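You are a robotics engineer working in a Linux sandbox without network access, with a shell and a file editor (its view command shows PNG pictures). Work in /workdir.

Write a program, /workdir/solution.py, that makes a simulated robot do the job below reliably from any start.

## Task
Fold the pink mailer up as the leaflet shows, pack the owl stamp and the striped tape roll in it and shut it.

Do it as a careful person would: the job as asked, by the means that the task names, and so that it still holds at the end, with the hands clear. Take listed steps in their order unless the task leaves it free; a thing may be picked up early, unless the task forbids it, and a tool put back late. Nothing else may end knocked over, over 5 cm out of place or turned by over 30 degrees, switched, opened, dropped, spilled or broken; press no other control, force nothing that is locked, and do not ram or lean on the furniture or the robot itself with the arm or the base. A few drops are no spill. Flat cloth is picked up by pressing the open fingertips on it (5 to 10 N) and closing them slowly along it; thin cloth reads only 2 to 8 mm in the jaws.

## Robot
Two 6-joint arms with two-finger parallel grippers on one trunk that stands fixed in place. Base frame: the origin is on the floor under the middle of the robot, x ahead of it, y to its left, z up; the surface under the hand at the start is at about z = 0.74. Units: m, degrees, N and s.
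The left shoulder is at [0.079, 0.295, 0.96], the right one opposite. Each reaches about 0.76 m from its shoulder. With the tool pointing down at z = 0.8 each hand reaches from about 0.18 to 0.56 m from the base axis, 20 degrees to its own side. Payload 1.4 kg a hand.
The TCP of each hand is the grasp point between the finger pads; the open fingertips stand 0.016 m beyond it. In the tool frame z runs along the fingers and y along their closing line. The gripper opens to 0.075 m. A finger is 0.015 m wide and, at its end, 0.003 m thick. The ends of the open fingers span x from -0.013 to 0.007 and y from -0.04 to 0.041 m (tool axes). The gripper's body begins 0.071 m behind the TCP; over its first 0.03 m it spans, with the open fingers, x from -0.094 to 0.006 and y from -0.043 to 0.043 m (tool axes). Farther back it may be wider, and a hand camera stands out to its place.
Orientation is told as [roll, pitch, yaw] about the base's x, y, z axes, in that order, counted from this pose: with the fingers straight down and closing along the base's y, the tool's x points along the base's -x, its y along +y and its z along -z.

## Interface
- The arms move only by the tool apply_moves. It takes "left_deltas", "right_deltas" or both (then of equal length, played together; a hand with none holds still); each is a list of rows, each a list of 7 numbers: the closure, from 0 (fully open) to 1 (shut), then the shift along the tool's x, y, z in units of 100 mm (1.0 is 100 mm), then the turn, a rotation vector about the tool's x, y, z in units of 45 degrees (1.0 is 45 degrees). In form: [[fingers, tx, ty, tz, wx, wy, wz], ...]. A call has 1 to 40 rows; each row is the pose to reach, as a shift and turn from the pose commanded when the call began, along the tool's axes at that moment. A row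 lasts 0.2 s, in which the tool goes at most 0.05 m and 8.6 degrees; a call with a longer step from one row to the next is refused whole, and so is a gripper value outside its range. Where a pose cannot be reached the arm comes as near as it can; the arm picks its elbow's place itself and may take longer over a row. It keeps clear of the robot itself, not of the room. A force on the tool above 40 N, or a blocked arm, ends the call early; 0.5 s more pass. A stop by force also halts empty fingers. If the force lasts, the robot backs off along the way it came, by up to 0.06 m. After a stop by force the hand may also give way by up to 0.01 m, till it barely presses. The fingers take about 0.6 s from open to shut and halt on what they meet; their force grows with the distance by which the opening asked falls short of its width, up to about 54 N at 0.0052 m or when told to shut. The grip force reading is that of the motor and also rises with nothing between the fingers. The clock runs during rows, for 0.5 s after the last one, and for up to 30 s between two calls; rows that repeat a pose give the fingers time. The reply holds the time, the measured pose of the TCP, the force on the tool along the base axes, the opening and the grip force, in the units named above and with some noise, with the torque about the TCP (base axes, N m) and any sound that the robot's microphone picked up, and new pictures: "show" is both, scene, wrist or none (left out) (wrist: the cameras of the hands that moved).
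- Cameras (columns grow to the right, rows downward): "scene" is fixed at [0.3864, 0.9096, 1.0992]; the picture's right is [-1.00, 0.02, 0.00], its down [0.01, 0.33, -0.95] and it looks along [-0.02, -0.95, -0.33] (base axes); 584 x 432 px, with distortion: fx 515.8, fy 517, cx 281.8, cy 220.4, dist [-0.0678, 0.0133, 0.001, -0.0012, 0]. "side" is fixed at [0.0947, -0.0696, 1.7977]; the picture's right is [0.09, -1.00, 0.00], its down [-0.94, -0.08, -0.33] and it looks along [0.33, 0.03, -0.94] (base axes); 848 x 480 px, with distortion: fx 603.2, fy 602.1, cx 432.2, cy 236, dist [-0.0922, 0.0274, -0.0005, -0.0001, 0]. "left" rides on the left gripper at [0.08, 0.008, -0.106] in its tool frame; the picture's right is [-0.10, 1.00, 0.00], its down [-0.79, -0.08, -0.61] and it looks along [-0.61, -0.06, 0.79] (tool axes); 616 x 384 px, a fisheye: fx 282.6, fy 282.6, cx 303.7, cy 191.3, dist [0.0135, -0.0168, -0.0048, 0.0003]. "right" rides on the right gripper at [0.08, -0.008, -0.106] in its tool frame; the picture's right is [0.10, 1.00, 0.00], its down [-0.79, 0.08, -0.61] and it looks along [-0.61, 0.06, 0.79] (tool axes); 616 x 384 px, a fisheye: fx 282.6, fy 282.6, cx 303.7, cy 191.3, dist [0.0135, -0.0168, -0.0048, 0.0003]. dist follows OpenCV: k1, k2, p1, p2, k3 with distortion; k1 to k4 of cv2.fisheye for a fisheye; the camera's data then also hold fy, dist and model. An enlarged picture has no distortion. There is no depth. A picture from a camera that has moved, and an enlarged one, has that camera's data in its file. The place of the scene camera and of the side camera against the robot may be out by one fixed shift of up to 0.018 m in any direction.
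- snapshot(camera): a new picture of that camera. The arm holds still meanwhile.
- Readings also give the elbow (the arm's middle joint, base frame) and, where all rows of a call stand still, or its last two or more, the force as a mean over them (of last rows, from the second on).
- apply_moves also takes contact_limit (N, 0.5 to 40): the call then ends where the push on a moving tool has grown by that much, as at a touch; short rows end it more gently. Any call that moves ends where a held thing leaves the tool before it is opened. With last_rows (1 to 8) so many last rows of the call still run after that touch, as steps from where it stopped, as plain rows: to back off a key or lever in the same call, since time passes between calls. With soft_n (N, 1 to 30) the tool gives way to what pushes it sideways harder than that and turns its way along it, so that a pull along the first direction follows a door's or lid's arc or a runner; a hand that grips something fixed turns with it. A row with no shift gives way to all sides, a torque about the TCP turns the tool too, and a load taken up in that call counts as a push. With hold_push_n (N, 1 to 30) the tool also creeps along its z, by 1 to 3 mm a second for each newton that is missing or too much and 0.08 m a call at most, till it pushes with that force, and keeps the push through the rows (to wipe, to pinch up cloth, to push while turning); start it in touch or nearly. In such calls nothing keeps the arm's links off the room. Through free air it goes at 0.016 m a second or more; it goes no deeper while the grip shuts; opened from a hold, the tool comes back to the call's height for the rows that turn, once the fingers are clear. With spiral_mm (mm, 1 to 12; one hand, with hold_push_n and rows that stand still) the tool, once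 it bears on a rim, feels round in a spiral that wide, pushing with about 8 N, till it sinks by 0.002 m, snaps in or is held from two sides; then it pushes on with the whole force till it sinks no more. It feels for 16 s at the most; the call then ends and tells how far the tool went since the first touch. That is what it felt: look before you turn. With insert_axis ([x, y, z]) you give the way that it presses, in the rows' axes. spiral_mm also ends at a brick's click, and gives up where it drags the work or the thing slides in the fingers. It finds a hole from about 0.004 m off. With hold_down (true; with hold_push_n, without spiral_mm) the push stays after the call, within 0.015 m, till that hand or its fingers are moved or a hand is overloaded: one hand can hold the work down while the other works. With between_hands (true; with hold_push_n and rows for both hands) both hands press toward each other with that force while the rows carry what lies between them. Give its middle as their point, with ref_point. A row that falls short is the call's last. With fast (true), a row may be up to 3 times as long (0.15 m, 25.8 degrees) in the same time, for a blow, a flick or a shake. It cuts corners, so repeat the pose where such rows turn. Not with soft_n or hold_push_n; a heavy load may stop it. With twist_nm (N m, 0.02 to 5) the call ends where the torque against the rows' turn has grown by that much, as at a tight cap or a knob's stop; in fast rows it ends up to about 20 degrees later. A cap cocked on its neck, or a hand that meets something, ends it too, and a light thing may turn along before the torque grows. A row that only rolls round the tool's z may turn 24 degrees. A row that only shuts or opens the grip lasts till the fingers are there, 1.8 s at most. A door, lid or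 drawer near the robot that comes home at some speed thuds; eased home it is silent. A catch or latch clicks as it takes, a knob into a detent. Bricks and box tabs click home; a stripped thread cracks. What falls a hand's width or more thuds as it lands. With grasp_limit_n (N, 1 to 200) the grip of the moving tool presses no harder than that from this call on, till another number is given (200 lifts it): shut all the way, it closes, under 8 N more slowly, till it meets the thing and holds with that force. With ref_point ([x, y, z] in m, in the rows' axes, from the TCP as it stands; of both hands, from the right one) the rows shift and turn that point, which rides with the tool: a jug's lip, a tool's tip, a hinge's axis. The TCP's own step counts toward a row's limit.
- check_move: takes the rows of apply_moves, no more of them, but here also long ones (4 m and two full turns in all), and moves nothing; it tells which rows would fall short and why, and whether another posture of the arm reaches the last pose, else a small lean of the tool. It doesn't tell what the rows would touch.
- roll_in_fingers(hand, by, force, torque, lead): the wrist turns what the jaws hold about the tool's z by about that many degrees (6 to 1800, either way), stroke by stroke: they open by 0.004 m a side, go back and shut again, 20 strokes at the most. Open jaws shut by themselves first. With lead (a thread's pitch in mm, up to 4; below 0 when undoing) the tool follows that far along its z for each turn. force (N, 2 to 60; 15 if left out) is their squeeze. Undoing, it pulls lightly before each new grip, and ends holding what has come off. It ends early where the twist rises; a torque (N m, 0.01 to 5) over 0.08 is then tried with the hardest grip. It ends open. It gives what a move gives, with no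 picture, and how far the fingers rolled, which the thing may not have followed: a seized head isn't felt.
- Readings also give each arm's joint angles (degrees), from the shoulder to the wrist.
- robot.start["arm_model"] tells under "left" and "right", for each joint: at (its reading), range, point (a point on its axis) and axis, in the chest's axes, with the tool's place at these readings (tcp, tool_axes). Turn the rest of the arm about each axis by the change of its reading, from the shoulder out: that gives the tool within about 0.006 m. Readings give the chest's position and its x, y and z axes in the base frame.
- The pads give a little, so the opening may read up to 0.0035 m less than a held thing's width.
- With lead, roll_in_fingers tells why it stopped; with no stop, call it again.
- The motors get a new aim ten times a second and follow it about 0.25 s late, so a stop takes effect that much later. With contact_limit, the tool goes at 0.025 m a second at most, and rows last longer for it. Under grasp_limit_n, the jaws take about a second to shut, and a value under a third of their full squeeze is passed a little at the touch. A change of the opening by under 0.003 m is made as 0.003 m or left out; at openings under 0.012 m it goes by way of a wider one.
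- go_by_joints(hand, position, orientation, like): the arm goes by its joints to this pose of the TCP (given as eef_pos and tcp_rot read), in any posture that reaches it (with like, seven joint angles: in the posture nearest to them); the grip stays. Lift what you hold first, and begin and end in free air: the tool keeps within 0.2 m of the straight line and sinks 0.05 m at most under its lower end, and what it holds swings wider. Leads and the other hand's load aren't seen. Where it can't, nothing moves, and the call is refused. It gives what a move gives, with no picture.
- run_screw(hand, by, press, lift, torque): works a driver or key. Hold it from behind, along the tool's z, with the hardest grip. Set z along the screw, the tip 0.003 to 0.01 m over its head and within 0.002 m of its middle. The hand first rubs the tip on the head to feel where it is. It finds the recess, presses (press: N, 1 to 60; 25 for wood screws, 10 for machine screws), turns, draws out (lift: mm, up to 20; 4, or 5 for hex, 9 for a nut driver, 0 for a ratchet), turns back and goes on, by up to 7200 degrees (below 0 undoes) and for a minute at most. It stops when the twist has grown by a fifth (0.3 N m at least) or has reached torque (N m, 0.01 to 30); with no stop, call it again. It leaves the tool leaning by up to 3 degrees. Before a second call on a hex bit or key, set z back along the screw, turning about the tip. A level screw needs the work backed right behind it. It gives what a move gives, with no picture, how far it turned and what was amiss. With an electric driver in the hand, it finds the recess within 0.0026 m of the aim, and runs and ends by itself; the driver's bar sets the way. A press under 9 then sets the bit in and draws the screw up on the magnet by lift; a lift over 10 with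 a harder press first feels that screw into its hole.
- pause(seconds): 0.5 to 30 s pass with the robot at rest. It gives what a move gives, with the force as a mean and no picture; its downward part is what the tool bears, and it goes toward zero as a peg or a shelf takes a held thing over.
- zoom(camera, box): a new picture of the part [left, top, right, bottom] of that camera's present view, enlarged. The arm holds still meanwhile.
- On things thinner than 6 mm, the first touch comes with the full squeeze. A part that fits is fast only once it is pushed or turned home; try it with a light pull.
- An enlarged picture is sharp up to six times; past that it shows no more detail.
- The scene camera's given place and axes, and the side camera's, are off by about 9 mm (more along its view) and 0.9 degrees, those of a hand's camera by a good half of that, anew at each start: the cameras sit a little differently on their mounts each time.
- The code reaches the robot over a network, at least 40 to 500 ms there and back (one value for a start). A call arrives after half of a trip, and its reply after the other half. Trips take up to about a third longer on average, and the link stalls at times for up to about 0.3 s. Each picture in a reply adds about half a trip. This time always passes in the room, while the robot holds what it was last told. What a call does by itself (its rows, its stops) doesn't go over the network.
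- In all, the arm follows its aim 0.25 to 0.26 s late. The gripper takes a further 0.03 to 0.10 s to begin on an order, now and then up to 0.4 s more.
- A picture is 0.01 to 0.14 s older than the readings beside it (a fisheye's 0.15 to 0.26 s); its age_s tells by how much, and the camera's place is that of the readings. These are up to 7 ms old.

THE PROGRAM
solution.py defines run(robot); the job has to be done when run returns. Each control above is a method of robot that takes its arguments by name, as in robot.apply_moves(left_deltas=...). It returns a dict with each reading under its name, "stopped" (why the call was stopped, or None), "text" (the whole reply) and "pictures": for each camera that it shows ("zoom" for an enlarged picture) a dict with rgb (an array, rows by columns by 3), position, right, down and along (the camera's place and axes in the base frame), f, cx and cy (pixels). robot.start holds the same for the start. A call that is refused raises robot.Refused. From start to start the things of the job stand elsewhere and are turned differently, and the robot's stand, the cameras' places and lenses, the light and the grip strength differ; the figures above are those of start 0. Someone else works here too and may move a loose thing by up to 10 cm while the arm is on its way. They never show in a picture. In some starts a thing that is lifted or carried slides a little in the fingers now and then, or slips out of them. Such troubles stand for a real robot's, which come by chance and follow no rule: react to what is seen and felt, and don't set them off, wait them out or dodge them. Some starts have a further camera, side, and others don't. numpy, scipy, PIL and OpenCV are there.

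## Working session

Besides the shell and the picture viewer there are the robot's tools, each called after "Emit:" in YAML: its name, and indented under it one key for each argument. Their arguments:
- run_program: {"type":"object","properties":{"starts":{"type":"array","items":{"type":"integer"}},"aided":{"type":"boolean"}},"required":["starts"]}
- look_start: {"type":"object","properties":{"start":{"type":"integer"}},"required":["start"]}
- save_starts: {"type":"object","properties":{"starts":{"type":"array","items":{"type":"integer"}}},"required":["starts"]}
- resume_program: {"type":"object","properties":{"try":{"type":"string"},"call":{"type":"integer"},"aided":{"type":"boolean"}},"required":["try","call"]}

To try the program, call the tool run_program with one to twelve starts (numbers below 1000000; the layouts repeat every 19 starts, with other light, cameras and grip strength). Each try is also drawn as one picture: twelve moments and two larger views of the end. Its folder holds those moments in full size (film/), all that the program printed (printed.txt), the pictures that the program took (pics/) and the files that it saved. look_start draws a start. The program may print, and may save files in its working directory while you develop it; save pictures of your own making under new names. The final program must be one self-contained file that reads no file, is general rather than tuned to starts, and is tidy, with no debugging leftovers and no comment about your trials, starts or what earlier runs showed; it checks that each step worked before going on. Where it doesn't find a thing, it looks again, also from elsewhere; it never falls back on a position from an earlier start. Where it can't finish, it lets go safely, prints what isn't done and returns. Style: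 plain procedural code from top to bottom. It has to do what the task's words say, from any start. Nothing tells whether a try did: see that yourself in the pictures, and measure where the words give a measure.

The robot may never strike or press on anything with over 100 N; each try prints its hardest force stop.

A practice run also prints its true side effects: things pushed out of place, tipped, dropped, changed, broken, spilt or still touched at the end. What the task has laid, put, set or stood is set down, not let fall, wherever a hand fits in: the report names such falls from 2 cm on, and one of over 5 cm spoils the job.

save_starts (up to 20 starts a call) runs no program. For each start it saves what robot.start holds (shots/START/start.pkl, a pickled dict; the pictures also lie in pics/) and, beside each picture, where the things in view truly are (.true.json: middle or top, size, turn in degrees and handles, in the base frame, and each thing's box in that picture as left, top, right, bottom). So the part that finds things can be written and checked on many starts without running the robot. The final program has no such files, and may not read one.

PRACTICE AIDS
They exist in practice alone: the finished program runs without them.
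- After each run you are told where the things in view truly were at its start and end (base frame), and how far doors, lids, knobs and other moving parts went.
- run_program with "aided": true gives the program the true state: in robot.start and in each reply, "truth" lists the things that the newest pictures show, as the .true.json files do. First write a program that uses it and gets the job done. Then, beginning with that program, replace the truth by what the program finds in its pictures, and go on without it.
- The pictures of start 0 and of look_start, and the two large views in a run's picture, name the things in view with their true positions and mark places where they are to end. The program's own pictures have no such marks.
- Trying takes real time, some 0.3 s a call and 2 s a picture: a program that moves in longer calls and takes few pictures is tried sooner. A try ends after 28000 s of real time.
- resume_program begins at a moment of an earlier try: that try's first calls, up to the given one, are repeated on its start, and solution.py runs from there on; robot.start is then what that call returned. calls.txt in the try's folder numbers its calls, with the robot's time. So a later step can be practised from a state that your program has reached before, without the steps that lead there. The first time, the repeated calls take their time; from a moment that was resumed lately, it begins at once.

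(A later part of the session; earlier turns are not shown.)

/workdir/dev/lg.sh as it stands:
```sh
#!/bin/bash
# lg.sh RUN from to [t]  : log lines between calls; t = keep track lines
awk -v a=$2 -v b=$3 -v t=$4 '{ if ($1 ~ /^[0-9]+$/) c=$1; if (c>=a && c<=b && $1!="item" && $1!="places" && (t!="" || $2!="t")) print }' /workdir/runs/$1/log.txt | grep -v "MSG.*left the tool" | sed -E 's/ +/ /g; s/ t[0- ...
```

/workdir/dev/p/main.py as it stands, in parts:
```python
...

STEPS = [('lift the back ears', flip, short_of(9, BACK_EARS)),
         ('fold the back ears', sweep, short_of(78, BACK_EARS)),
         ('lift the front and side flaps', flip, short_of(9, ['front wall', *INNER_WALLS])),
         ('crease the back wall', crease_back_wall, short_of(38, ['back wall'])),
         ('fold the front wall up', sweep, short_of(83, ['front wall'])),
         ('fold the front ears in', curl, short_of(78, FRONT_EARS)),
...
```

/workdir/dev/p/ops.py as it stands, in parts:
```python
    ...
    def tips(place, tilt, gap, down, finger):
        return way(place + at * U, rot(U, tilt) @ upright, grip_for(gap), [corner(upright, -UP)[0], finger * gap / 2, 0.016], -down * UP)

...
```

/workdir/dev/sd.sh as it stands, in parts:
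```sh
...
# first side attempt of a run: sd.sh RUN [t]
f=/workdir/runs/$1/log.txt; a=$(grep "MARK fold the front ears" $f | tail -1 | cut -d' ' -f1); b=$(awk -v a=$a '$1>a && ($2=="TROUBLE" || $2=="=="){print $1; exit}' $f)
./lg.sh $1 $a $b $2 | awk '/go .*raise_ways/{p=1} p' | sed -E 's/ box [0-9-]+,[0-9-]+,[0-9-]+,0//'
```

View /workdir/m.png

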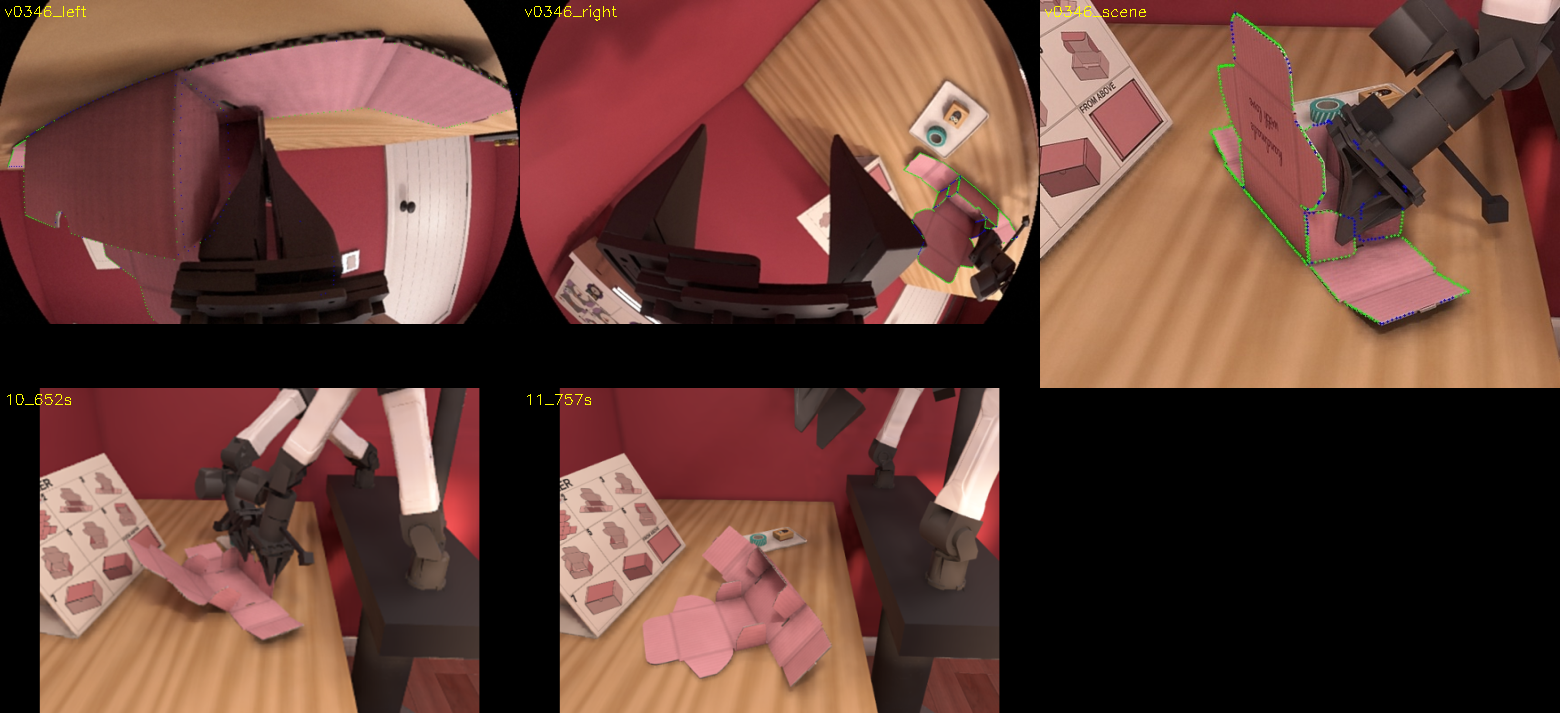

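```bash
cd /workdir/dev
for s in 38 39 40 41 42 43 45 46 47 48 51 56; do echo -n "$s $(head -1 ../runs/058_start$s/log.txt | grep -c side): "; awk '/go .*raise_ways.*89.5/{exit} 1' ../runs/058_start$s/log.txt | grep -E "MARK|TROUBLE|  move" | sed -E 's/^ +move.*/m/; s/.*TROUBLE.*/TROUBLE/; s/.*MARK (lift the back|lift the front|fold the back|crease|fold the front wall|fold the front ears|survey).* t([0-9]+) box.*/\1/; s/lift the back/lb/; s/lift the front/lf/; s/fold the back/fb/; s/fold the front wall/FW/; s/fold the front ears/fe/' | tr '\n' ' '; grep "MARK fold the front wall" ../runs/058_start$s/log.txt | tail -1 | sed -E 's/.* t([0-9]+) box [^ ]+/t\1/; s/ [lr]wt=[^ ]+//g'; done; n=$(grep -m1 TROUBLE ../runs/058_start51/log.txt | cut -d' ' -f1); W=150 ./lg.sh 058_start51 $((n-22)) $n t | tail -14; grep -h "  tray" ../runs/058_start*/log.txt | sed -E 's/.*\] \[(.*)\].*/\1/' | awk '{m=0; for(i=1;i<=NF;i++) if($i>m) m=$i; print m}' | sort -n | head -5 | tr '\n' ' '
```

```text
38 1: survey lb lb fb m fb lf lf m lf m crease FW m fe m fe t446 fw=91 bw=45.1 lfe=-26.5 lbe=88.2 liw=17.8 rfe=-26.5 rbe=96.6 riw=17
39 0: survey lb lb fb fb lf lf m lf m crease m FW m fe m TROUBLE 324 MARK end t628 box 356,101,-105,41 fw=78.4 bw=41.1 lfe=-13.6 lbe=91.1 liw=16.7 rfe=92.6 rbe=75.6 riw=17.9 t497 fw=87.8 bw=44.5 lfe=-13.7 lbe=91.2 liw=16.8 rfe=-13.7 rbe=75.5 riw=17.9
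40 1: survey lb lb fb fb lf lf m lf lf lf crease m FW m fe m fe t482 fw=89.5 bw=44.4 lfe=-20.7 lbe=87.3 liw=17.5 rfe=-20.7 rbe=91.7 riw=16.9
41 1: survey lb lb fb fb lf lf m lf lf lf lf crease crease m FW m fe m fe t573 fw=92.4 bw=43.2 lfe=-31.6 lbe=89.2 liw=16.7 rfe=-30.2 rbe=89.1 riw=16.7
42 1: survey lb lb fb m fb lf lf m lf m crease FW m fe m fe t446 fw=91.8 bw=45.1 lfe=-29.2 lbe=88.3 liw=16.8 rfe=-29.2 rbe=92.9 riw=16.2
43 0: survey lb m lb fb m fb lf lf m lf m crease FW m fe fe t468 fw=89.7 bw=44.8 lfe=-21.5 lbe=87.6 liw=16.9 rfe=-21.5 rbe=94.9 riw=16.7
45 0: survey lb lb fb m fb lf lf m lf m crease FW m fe fe t513 fw=89.2 bw=44.8 lfe=-19.5 lbe=87.7 liw=17.6 rfe=-19.5 rbe=94.3 riw=16.7
46 0: survey lb lb m lb lb fb m fb lf lf m lf m crease FW m fe fe t552 fw=89.3 bw=44.7 lfe=-20.1 lbe=88.3 liw=18.2 rfe=-20.1 rbe=90.7 riw=15.7
47 1: survey lb lb lb fb fb lf m lf m lf lf lf lf m crease m FW m fe fe t588 fw=90.3 bw=43.3 lfe=-23.9 lbe=87.7 liw=15.7 rfe=-23.9 rbe=92.7 riw=16.1
48 0: survey lb lb m m fb m fb lf lf m lf m crease FW m fe m TROUBLE 345 MARK end t675 box 350,135,-109,41 fw=81.3 bw=40.4 lfe=-23 lbe=88.3 liw=16.7 rfe=92.4 rbe=92.9 riw=16.3 t540 fw=90 bw=44.5 lfe=-23.1 lbe=88.4 liw=16.7 rfe=-23.1 rbe=93 riw=16.3
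51 1: survey lb m lb fb m TROUBLE fb lf lf m lf m crease m FW m TROUBLE 354 MARK end t632 box 395,110,-122,41 fw=78.5 bw=40.7 lfe=-19.4 lbe=87.6 liw=15.6 rfe=-19.4 rbe=75.4 riw=15.5 t571 fw=89.1 bw=45.5 lfe=-19.4 lbe=87.7 liw=15.6 rfe=-19.4 rbe=75.4 riw=15.5
56 1: survey lb m m lb fb m fb lf lf m lf m crease FW m fe fe t578 fw=92.2 bw=44.4 lfe=-30.9 lbe=88 liw=16.8 rfe=-30.9 rbe=96.7 riw=15.9
107 see l0.92/0.93 sc0.89/0.89 si0.96/0.97 r0.97/0.98 e[-10 5 2] box 359,185,-129,0
 go left room 75/35 cost 0 [22 50 84 46 90 -15] press_ways [-0.03 0.083 0] [1 0 0] 0.6 1 0 17
109 see l0.94/0.94 e[-10 5 2] box 359,185,-129,0
113 hold l[-28.2 83.6 -1.1] F[-1.1 0.7 -14.6] o30.0 g0 box 359,185,-129,0
 go right room 35/35 cost 13 [52 35 139 -39 79 -80] sweep_ways right back ear 0.078 45 15 90 165
115 see r0.86/0.86 e[-11 5 2] box 359,185,-129,0
119 t [130 78 13] r[130.5 76.9 13.7] F[-2.7 0.1 -3] o0.0 g43 box 359,185,-129,0
120 t [128 78 19] r[132.7 77 16.1] F[-4.7 0.2 -4] o0.0 g44 box 359,185,-129,0 rbe=14
121 t [126 78 25] r[132.1 77.4 17.3] F[-3.7 0.1 -1.9] o0.0 g43 box 359,185,-129,0
122 t [122 78 30] r[131 77.6 19.9] F[-3.6 0 -0.1] o0.0 g43 box 359,185,-129,0 rbe=17.1
123 t [118 78 35] r[129.2 78.4 24.3] F[-5.5 0 -0.7] o0.0 g43 box 359,185,-129,0 rbe=22
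124 t [113 78 39] r[99.5 77.1 50.9] F[-1.1 -0.1 1.5] o0.0 g44 box 360,186,-129,0 rbe=77
Trying again to fold the back ears: the right hand is held up
124 TROUBLE box 360,186,-129,0
0.67 0.75 0.78 0.81 0.81 
```

```bash
cd /workdir/dev/p; wc -l *.py; cat core.py
```

```text
   471 core.py
    80 dbg.py
    41 dry.py
     9 edges.py
    31 fake.py
    15 feas.py
   125 find.py
    13 lib.py
    35 m1.py
    61 main.py
   101 model.py
   473 ops.py
   143 pack.py
   158 place.py
    33 plans.py
    20 rep.py
     6 rs.py
   167 see.py
     4 sub.py
     9 t1.py
     6 t2.py
   148 vis.py
   141 world.py
    35 x1.py
    13 x2.py
  2338 total
import re
from contextlib import suppress
from copy import deepcopy
from itertools import product
from types import SimpleNamespace

import cv2
import numpy as np
from scipy.spatial import cKDTree
from scipy.spatial.distance import cdist
from scipy.spatial.transform import Rotation as Rot

HANDS = ('left', 'right')
OTHER = {'left': 'right', 'right': 'left'}
SIDE = {'left': -1, 'right': 1}
TABLE = 0.74
U, V, UP = np.eye(3)
NO_FORCE, NOTHING = np.zeros(3), np.zeros((0, 3))
S = SimpleNamespace(carrying=None, clicks=0, places={}, packed={}, locked=[], folds=(), tried=[], adrift=set())


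class Trouble(Exception):
    """A step did not go as planned."""


# ---------------------------------------------------------------- geometry

def unit(v):
    return np.asarray(v, float) / np.linalg.norm(v)


def cs(deg):
    return np.cos(np.radians(deg)), np.sin(np.radians(deg))


def rotv(v):
    return cv2.Rodrigues(np.asarray(v, float))[0]


def rot(axis, deg):
    return rotv(unit(axis) * np.radians(deg))


def logr(R):
    return Rot.from_matrix(R).as_rotvec()


def T(p, R):
    M = np.eye(4)
    M[:3, :3], M[:3, 3] = R, p
    return M


def apply(M, P):
    return np.asarray(P) @ M[:3, :3].T + M[:3, 3]


def frame(z, x):
    """Tool axes with the fingers along z and the tool's x as near to x as can be."""
    z = unit(z)
    x = unit(x - z * (np.asarray(x) @ z))
    return np.c_[x, np.cross(z, x), z]


def blend(A, B, t):
    return T(A[:3, 3] * (1 - t) + B[:3, 3] * t, A[:3, :3] @ rotv(logr(A[:3, :3].T @ B[:3, :3]) * t))


def apart(A, B):
    return np.linalg.norm(A[:3, 3] - B[:3, 3]), np.degrees(np.linalg.norm(logr(A[:3, :3].T @ B[:3, :3])))


# ---------------------------------------------------------------- the arms

JOINTS = [0, 1, 3, 4, 5, 6]
STIFFNESS = np.array([80, 80, 80, 10, 10, 10.])
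HALF_OPEN = 0.0375
MOST_LAG = 0.088
TIP = np.array([0.001, 0, 0.016])
PARKED = {'left': np.array([-25, -20, 90, 70, 80, -50.]), 'right': np.array([5, -20, 90, 70, 110, -40.])}


def chain(axes, points, tool, q):
    """Tool poses, joint axes and joint points for rows of joint angles."""
    q = np.radians(np.atleast_2d(q))
    R, p = np.tile(np.eye(3), (len(q), 1, 1)), np.zeros((len(q), 3))
    ax, pt = [], []
    for i in range(6):
        ax.append(R @ axes[i])
        pt.append(R @ points[i] + p)
        R = R @ Rot.from_rotvec(q[:, i:i + 1] * axes[i]).as_matrix()
        p = pt[-1] - R @ points[i]
    M = np.tile(np.eye(4), (len(q), 1, 1))
    M[:, :3, :3], M[:, :3, 3] = R, p
    return M @ tool, np.stack(ax, 1), np.stack(pt, 1)


def read_arms(start):
    """Both arm models, turned to all joints at zero."""
    S.arm = {}
    for h in HANDS:
        m, chest = start['arm_model'][h], np.array(start['chest position'])
        axes = np.array([unit(m['axis'][j]) for j in JOINTS])
        tool = T(m['tcp'] + chest, Rot.from_matrix(np.array(m['tool_axes']).T).as_matrix())
        M, ax, pt = chain(axes, np.array(m['point'])[JOINTS] + chest, tool, -np.array(m['at'])[JOINTS])
        S.arm[h] = SimpleNamespace(axes=ax[0], points=pt[0], tool=M[0], range=np.array(m['range'])[JOINTS])


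def fk(h, q):
    a = S.arm[h]
    return chain(a.axes, a.points, a.tool, q)


def ik(h, G):
    """Elbow-up joint angles for a stack of tool poses; out of reach, the elbow comes out overstretched."""
    a, s = S.arm[h], SIDE[h]
    P = a.points
    wrist = np.array([P[5, 0], P[0, 1], P[5, 2]])
    D = np.reshape(G, (-1, 4, 4)) @ np.linalg.inv(a.tool)
    W = D[:, :3, :3] @ wrist + D[:, :3, 3] - P[0]
    yaw = np.arctan2(W[:, 1], W[:, 0])
    M = Rot.from_rotvec(-yaw[:, None] * UP).as_matrix() @ D[:, :3, :3]
    pitch = np.arctan2(s * M[:, 0, 1], s * M[:, 2, 1])
    roll = np.arctan2(s * M[:, 1, 0], -s * M[:, 1, 2])
    upper, fore, link = [(b - c)[2] + 1j * (b - c)[0] for b, c in ((P[2], P[1]), (P[3], P[2]), (wrist, P[3]))]
    end = W[:, 2] + 1j * np.hypot(W[:, 0], W[:, 1]) - (P[1] - P[0]) @ [1j, 0, 1] - link * np.exp(1j * pitch)
    cosine = (abs(end) ** 2 - abs(upper) ** 2 - abs(fore) ** 2) / (2 * abs(upper) * abs(fore))
    elbow = np.arccos(np.clip(cosine, -1, 1)) - np.angle(fore / upper) - 2 * np.maximum(cosine - 1, 0)
    shoulder = np.angle(end / (upper + fore * np.exp(1j * elbow)))
    bend = np.angle(np.exp(1j * (pitch - shoulder - elbow)))
    return np.degrees(np.c_[s * yaw, shoulder, elbow, bend, np.arccos(np.clip(M[:, 1, 1], -1, 1)), roll])


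def joints(h, reply=None):
    return np.array((reply or S.last)[h + '_joint angles'])[JOINTS]


def reading(h, reply=None):
    r = reply or S.last
    return T(r[h + '_eef_pos'], Rot.from_euler('xyz', r[h + '_tcp_rot'], degrees=True).as_matrix() * [-1, 1, -1])


def true_pose(h, reply=None):
    """The tool's pose with the joint offsets that the cameras have found."""
    q = joints(h, reply)
    M = fk(h, [q, q + S.offset[h]])[0]
    return reading(h, reply) @ np.linalg.inv(M[0]) @ M[1]


def in_box(h, point=TIP):
    """Where a point of the tool is, in the mailer's frame."""
    return apply(np.linalg.inv(S.box) @ true_pose(h), point)


def way(place, R, grip, point=TIP, force=NO_FORCE):
    """A waypoint in the mailer's frame: the tool's point at that place, pushing with that force."""
    return SimpleNamespace(pose=T(place - R @ point, R), grip=grip, point=np.asarray(point), force=np.asarray(force, float))


def pushing(w, force):
    return SimpleNamespace(**{**vars(w), 'force': np.asarray(force, float)})


def shifted(w, by):
    return way(apply(w.pose, w.point) + by, w.pose[:3, :3], w.grip, w.point)


def swung(w, hinge, axis, angle):
    """A waypoint turned round a line; its force stays."""
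    R = rot(axis, angle)
    return SimpleNamespace(**{**vars(w), 'pose': T(hinge - R @ hinge, R) @ w.pose})


def grip_for(gap):
    return float(np.clip(1 - gap / (2 * HALF_OPEN), 0, 1))


def corner(R, toward, grip=1., finger=None):
    """The corner of the fingertips that leads in a direction."""
    y = HALF_OPEN * (1 - grip)
    ys = (-y - 0.0025, y + 0.0025) if finger is None else (finger * y, finger * (y + 0.0025))
    C = np.array(list(product((-0.0046, 0.0065), ys, [0.016])))
    lead = C @ R.T @ toward
    weight = np.exp((lead - lead.max()) / 0.0004)
    return weight @ C / weight.sum()


def stacked(ways):
    return SimpleNamespace(poses=np.array([w.pose for w in ways]), points=np.array([apply(w.pose, w.point) for w in ways]),
                           forces=np.array([w.force for w in ways]), grips=np.array([w.grip for w in ways]))


def aims(h, rows, box):
    """Joint angles at stacked waypoints, and the angles to command so that the soft joints give the forces there."""
    q = ik(h, box @ rows.poses)
    _, ax, pt = fk(h, q)
    torques = np.einsum('nji,ni->nj', np.cross(ax, apply(box, rows.points)[:, None] - pt), rows.forces @ box[:3, :3].T)
    return q, q - S.offset[h] + np.degrees(torques / STIFFNESS)


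# ---------------------------------------------------------------- room to move

FINGER_BALLS = np.array([(1, 1.5, 12, 4), (4, 4, -10, 5), (-16, 3, 0, 4), (-27, 5, -18, 6), (0, 8, -32, 9), (-48, 8, -34, 9),
                         (-70, 10, -46, 10), (-85, 11, -56, 10), (-4, 11, -56, 11), (-44, 11, -56, 11)]) / 1000
BODY_BALLS = np.array([(x, y, -83, 14) for x in (-8, -44, -80) for y in (-30, 0, 30)]
                      + [(-44, 0, -115, 29), (10, 0, -120, 10), (40, 0, -120, 10), (80, 0, -115, 20)]) / 1000
BALL_RADII = np.r_[np.tile(FINGER_BALLS[:, 3], 2), BODY_BALLS[:, 3], 0.045, 0.04, 0.04, 0.038, [0.033] * 4, 0.045, 0.05, [0.042] * 4]
EVERY_BALL = np.arange(len(BALL_RADII))
PAST_TIPS, BODY, ARM = np.delete(EVERY_BALL[:33], [0, 1, 2, 10, 11, 12]), EVERY_BALL[20:33], EVERY_BALL[33:]
BEAM = np.array([[-0.1, -0.42, 0.8], [0.16, 0.42, 0.86]])
RIGHTMOST = -0.46
ROOMY = 0.02


def hand_balls(M, grip):
    """Centres of the spheres that stand for fingers, gripper and camera."""
    gap = HALF_OPEN * (1 - np.broadcast_to(grip, len(M)))[:, None, None] * V
    fingers = FINGER_BALLS[:, :3] + gap
    local = np.concatenate([fingers, fingers * [1, -1, 1], np.tile(BODY_BALLS[:, :3], (len(M), 1, 1))], 1)
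    return local @ M[:, :3, :3].transpose(0, 2, 1) + M[:, None, :3, 3]


def balls(h, q, grip):
    """The hand's spheres and those of wrist, forearm and upper arm."""
    M, ax, pt = fk(h, q)
    arm = [pt[:, j] + k * ax[:, j] for j, k in ((4, -0.026), (4, 0.02), (3, -0.02), (3, 0.02))]
    forearm = pt[:, 2] - pt[:, 3]
    arm += [pt[:, 3] + t * (0.94 * forearm + 0.23 * np.cross(ax[:, 2], forearm)) for t in np.linspace(0.2, 0.95, 5)]
    arm += [pt[:, 2] + t * (pt[:, 1] - pt[:, 2]) for t in np.linspace(0, 0.8, 5)]
    return np.concatenate([hand_balls(M, grip), np.stack(arm, 1)], 1)


def balls_now(h):
    return balls(h, np.array([joints(h) + S.offset[h], ik(h, S.command[h])[0]]), S.grip[h])


def joint_room(h, q):
    """Distance from the joints' ends, at 2 mm a degree, row by row."""
    lo, hi = S.arm[h].range.T
    return 0.002 * np.minimum(q - lo - [0, 0, 14, 0, 8, 0], hi - q - [0, 0, 0, 0, 8, 0]).min(-1)


def beam_room(B):
    out = np.maximum(BEAM[0] - B, B - BEAM[1])
    return (np.linalg.norm(np.maximum(out, 0), axis=-1) + np.minimum(out.max(-1), 0) - BALL_RADII).min(-1)


def wall_room(B):
    return (B[..., 1] - RIGHTMOST - BALL_RADII).min(-1)


def gaps(B, tree, which, floor=-np.inf):
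    """Distance of some of the spheres from a cloud of points and from a floor, row by row."""
    B = B[:, which]
    return (np.minimum(B[..., 2] - floor, tree.query(B, distance_upper_bound=0.1)[0]) - BALL_RADII[which]).min(-1)


def arm_room(A, B):
    """Distance between any of some poses of one arm and any of the other's."""
    return (cdist(A.reshape(-1, 3), B.reshape(-1, 3)) - np.tile(BALL_RADII, len(A))[:, None] - np.tile(BALL_RADII, len(B))).min()


def options(make, choices, card=NOTHING, handled=NOTHING, moved=NOTHING, hands=HANDS, most=150):
    """The ways of doing a step, in the mailer's frame, in which the hand clears the card.

    Only the fingers may touch what is handled; what is moved goes with the hand from the fourth waypoint on."""
    found, trees = [], [cKDTree(points) for points in (card, handled, moved)]
    for choice in choices:
        ways, cost = make(*choice)
        if ways:
            rows = stacked(ways)
            B = hand_balls(rows.poses, rows.grips)
            room = min(gaps(B, trees[0], PAST_TIPS, 0).min() + 0.006, gaps(B, trees[1], BODY).min(), gaps(B[:4], trees[2], PAST_TIPS).min() + 0.006)
            if room > 0:
                found.append(SimpleNamespace(ways=ways, cost=cost + max(0, 0.014 - room), make=make, choice=choice))
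    found = sorted(found, key=lambda o: o.cost)[:most]
    return [SimpleNamespace(options=found, hands=hands, rows=stacked([w for o in found for w in o.ways]), card=cKDTree(np.r_[card, handled]),
                            owner=np.repeat(np.arange(len(found)), [len(o.ways) for o in found]))] if found else []


def label(h, o):
    return h, *filter(np.isscalar, o.choice)


def merit(room, cost):
    return min(room, ROOMY) + 0.15 * min(room, 0.05) - cost


def rated(groups, box, hands=HANDS):
    """The options that the arms can carry out with the mailer at this place, best first."""
    found = []
    for group, h in [(group, h) for group in groups for h in group.hands if h in hands]:
        rows, room = group.rows, np.full(len(group.options), np.inf)
        q, told = aims(h, rows, box)
        on_table = np.where(rows.forces[:, 2] < -5, apply(box, rows.points)[:, 0] - S.edge, 1)
        np.minimum.at(room, group.owner, np.min([joint_room(h, q - S.offset[h]), joint_room(h, told), on_table], 0))
        i = np.flatnonzero(room[group.owner] > 0)
        if not len(i):
            continue
        B, C = balls(h, q[i], rows.grips[i]), balls(h, told[i] + S.offset[h], rows.grips[i])
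        np.minimum.at(room, group.owner[i], np.min([
            beam_room(B), beam_room(C) - 0.008, wall_room(B), 2 * (MOST_LAG - np.linalg.norm(B[:, 1] - C[:, 1], axis=1)),
            gaps(B, S.things, EVERY_BALL) + 0.004, gaps(apply(np.linalg.inv(box), B), group.card, ARM, 0) + 0.006], 0))
        for k in np.flatnonzero(room > 0):
            own, o = group.owner[i] == k, group.options[k]
            cost = o.cost + 0.003 * S.tried.count(label(h, o))
            found.append(SimpleNamespace(**{**vars(o), 'cost': cost}, hand=h, room=room[k], balls=B[own], told=C[own]))
    return sorted(found, key=lambda o: -merit(o.room, o.cost))


def best(box, jobs):
    """The best way to do one of some jobs, each a pair of options for a working and (or None) a helping hand; None if there is none."""
    found, top, parked = None, -np.inf, {h: balls(h, PARKED[h], 0.) for h in HANDS}
    for workers, helpers in jobs:
        workers = rated(workers, box)[:40]
        helpers = helpers if helpers is None else rated(helpers, box, {OTHER[a.hand] for a in workers})
        for a in workers:
            idle = SimpleNamespace(room=1, cost=0, balls=parked[OTHER[a.hand]], told=parked[OTHER[a.hand]])
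            for b in [idle] if helpers is None else [b for b in helpers if b.hand != a.hand][:30]:
                room, cost = min(a.room, b.room), a.cost + b.cost
                if merit(room, cost) > top:
                    room = min(room, arm_room(a.balls[::2], b.balls[-1:]), arm_room(a.told[::-2], b.told[-1:]) - 0.005)
                if room > 0 and merit(room, cost) > top:
                    top = merit(room, cost)
                    found = SimpleNamespace(worker=a, helper=b, room=room, cost=cost, merit=top)
    return found


# ---------------------------------------------------------------- moving

def note(reply):
    if 'left_eef_pos' in reply:
        S.last = reply
    S.clicks += 'click' in reply['text']
    return reply


def play(poses, grips, **settings):
    """Sends commanded poses row by row; raises Trouble where the robot does not get through."""
    done, short, count = 0, 0, len(next(iter(poses.values())))
    while done < count:
        rows, part = {}, slice(done, done + 40)
        for h in poses:
            steps = np.linalg.inv(S.command[h]) @ np.array(poses[h][part])
            rows[h + '_deltas'] = np.c_[grips[h][part], steps[:, :3, 3] * 10, np.degrees(logr(steps[:, :3, :3])) / 45].tolist()
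        reply = note(S.robot.apply_moves(**rows, **settings))
        cut = re.search(r'(?:stopped in|as the arm can:) rows? (\d+)', reply['text'])
        done = min(count, done + (int(cut[1]) if cut else 40))
        for h in poses:
            S.command[h], S.grip[h] = poses[h][done - 1], grips[h][done - 1]
        if cut or reply['stopped']:
            S.adrift = set(HANDS)
        short += sum(map(float, re.findall(r'short by ([\d.]+) m', reply['text'])))
        if short > 0.015:
            raise Trouble('a pose is out of reach')
        if reply['stopped']:
            wanted, S.command = S.command, {h: reading(h) for h in HANDS}
            if S.carrying or 'left the tool' not in reply['stopped']:
                raise Trouble('a move was cut short: %s' % reply['stopped'])
            steps = np.linspace(0, 1, 5)[1:]
            play({h: [blend(S.command[h], wanted[h], t) for t in steps] for h in HANDS}, {h: [S.grip[h]] * len(steps) for h in HANDS})


def pin(h):
    """A call that is cut short leaves the commanded pose known only roughly; this sets it outright, in free air."""
    if h in S.adrift:
        angles = Rot.from_matrix(S.command[h][:3, :3] * [-1, 1, -1]).as_euler('xyz', degrees=True)
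        with suppress(S.robot.Refused):
            note(S.robot.go_by_joints(hand=h, position=S.command[h][:3, 3].tolist(), orientation=angles.tolist(), like=list(S.last[h + '_joint angles'])))
            S.adrift.remove(h)


def follow(step=0.02, turn=6., rest=0, limit=None, **ways):
    """Moves one or both hands through waypoints, together; step and turn are the most per row."""
    ways = {h: w if isinstance(w, list) else [w] for h, w in ways.items()}
    goals, poses, grips = {}, {}, {}
    for h, W in ways.items():
        q, told = aims(h, stacked(W), S.box)
        goals[h] = S.box @ np.array([w.pose for w in W]) @ np.linalg.inv(fk(h, q)[0]) @ fk(h, told + S.trim[h])[0]
        poses[h], grips[h] = [S.command[h]], [S.grip[h]]
    for k in range(max(map(len, ways.values()))):
        ends = {h: min(k, len(ways[h]) - 1) for h in ways}
        n = max(1, int(np.ceil(np.divide([apart(poses[h][-1], goals[h][ends[h]]) for h in ways], [step, turn]).max())))
        for h, j in ends.items():
            begin = poses[h][-1]
            poses[h] += [blend(begin, goals[h][j], (i + 1) / n) for i in range(n)]
            grips[h] += list(np.linspace(grips[h][-1], ways[h][j].grip, n + 1)[1:])
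    play({h: p[1:] + p[-1:] * rest for h, p in poses.items()}, {h: g[1:] + g[-1:] * rest for h, g in grips.items()},
         **({} if limit is None else {'grasp_limit_n': limit}))


def retrim(h, w, gain=1., most=3.):
    """Takes what the joints fall short of a waypoint into the next commands; gives the miss of its point."""
    short = aims(h, stacked([w]), S.box)[0][0] - ik(h, true_pose(h))[0]
    S.trim[h] = np.clip(S.trim[h] + gain * short, -most, most)
    return np.linalg.norm(in_box(h, w.point) - apply(w.pose, w.point))


def settle(h, w, within=0.001):
    """Brings a hand to a waypoint in free air, against the joints' friction."""
    for _ in range(4):
        follow(rest=1, **{h: w})
        if np.linalg.norm(in_box(h, w.point) - apply(w.pose, w.point)) < within:
            return
        retrim(h, w)


def track(h, ways, step=0.005):
    """Follows waypoints one by one, making up for what the hand falls short of each."""
    for w in ways:
        follow(step, 4, **{h: w})
        line('t %s' % np.round(apply(w.pose, w.point) * 1000), h, w.point)  #D
        if retrim(h, w, 0.7, np.array([2.5, 2.5, 2.5, 7, 7, 7])) > 0.016:
            raise Trouble('the %s hand is held up' % h)


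def joint_line(h, a, b):
    return np.linspace(a, b, 2 + int(max(np.abs(a - b).max() / 4, *np.divide(apart(*fk(h, [a, b])[0]), [0.015, 5]))))[1:]


def free_route(h, begin, end, grips):
    """The shortest roomy way between two postures; it may be tight only near its ends, and only if they are."""
    card, other = cKDTree(apply(S.box, card_points(PANELS))), balls_now(OTHER[h])
    load = 0.035 * (S.carrying == h)

    def rooms(q):
        found = []
        for grip in grips:
            B = balls(h, q + S.offset[h], grip)
            things = [np.minimum(gaps(B, tree, EVERY_BALL, TABLE), tree.query(B[:, [0, 10]].mean(1))[0] - load) for tree in (card, S.things)]
            found.append(np.c_[things[0], things[1], beam_room(B), wall_room(B), [arm_room(b[None], other) for b in B]])
        return np.min(found, 0), B[:, 0]

    (first, last), tips = rooms(np.array([begin, end]))

    def roomy(q, gain):
        room, tip = rooms(q)
        near = [at - 0.003 + gain * np.linalg.norm(tip - there, axis=1)[:, None] for at, there in zip((first, last), tips)]
        return (room >= np.minimum(ROOMY, np.minimum(*near))).all()

    dice, (lo, hi), centre = np.random.default_rng(0), S.arm[h].range.T, (begin + end) / 2
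    middle = np.clip(centre + dice.normal(size=(400, 6)) * [20, 25, 20, 20, 20, 20] * dice.uniform(0.1, 1.2, (400, 1)), lo + 12, hi - 12)
    routes = [[begin, m, end] for m in [centre, *middle]]
    routes += [r for r in ([begin, begin + m - centre, end + m - centre, end] for m in middle) if joint_room(h, np.array(r[1:3])).min() > 0.01]
    routes.sort(key=lambda r: np.linalg.norm(np.diff(r, axis=0) * [2, 2, 2, 1, 1, 0.5], axis=1).sum())
    for gain, route in product((0.15, 0), routes):
        if roomy(np.array(route[1:-1]), gain):
            path = np.concatenate([joint_line(h, a, b) for a, b in zip(route, route[1:])])
            if roomy(path, gain):
                return path
    raise Trouble('no free way for the %s hand' % h)


def travel(h, goal, grip=None):
    """Takes a hand through free air to a waypoint, or to joint angles with a grip."""
    pin(h)
    S.trim[h] = np.zeros(6)
    end, grip = (aims(h, stacked([goal]), S.box)[1][0], goal.grip) if grip is None else (goal, grip)
    poses, M = [S.command[h]], fk(h, free_route(h, ik(h, S.command[h])[0], end, {grip, S.grip[h]}))[0]
    for here, ahead in zip(M, [*M[1:], None]):
        while (np.divide(apart(poses[-1], here), [0.045, 8.]) > 1).any():
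            poses.append(blend(poses[-1], here, 0.9 / np.divide(apart(poses[-1], here), [0.045, 8.]).max()))
        if ahead is None or (np.divide(apart(poses[-1], ahead), [0.04, 8.]) > 1).any():
            poses.append(here)
    poses = poses[1:] + poses[-1:]
    play({h: poses}, {h: [grip] * len(poses)})


def park(h):
    if apart(S.command[h], fk(h, PARKED[h])[0][0])[0] > 0.01:
        travel(h, PARKED[h], S.grip[h] if S.carrying == h else 0.)
```

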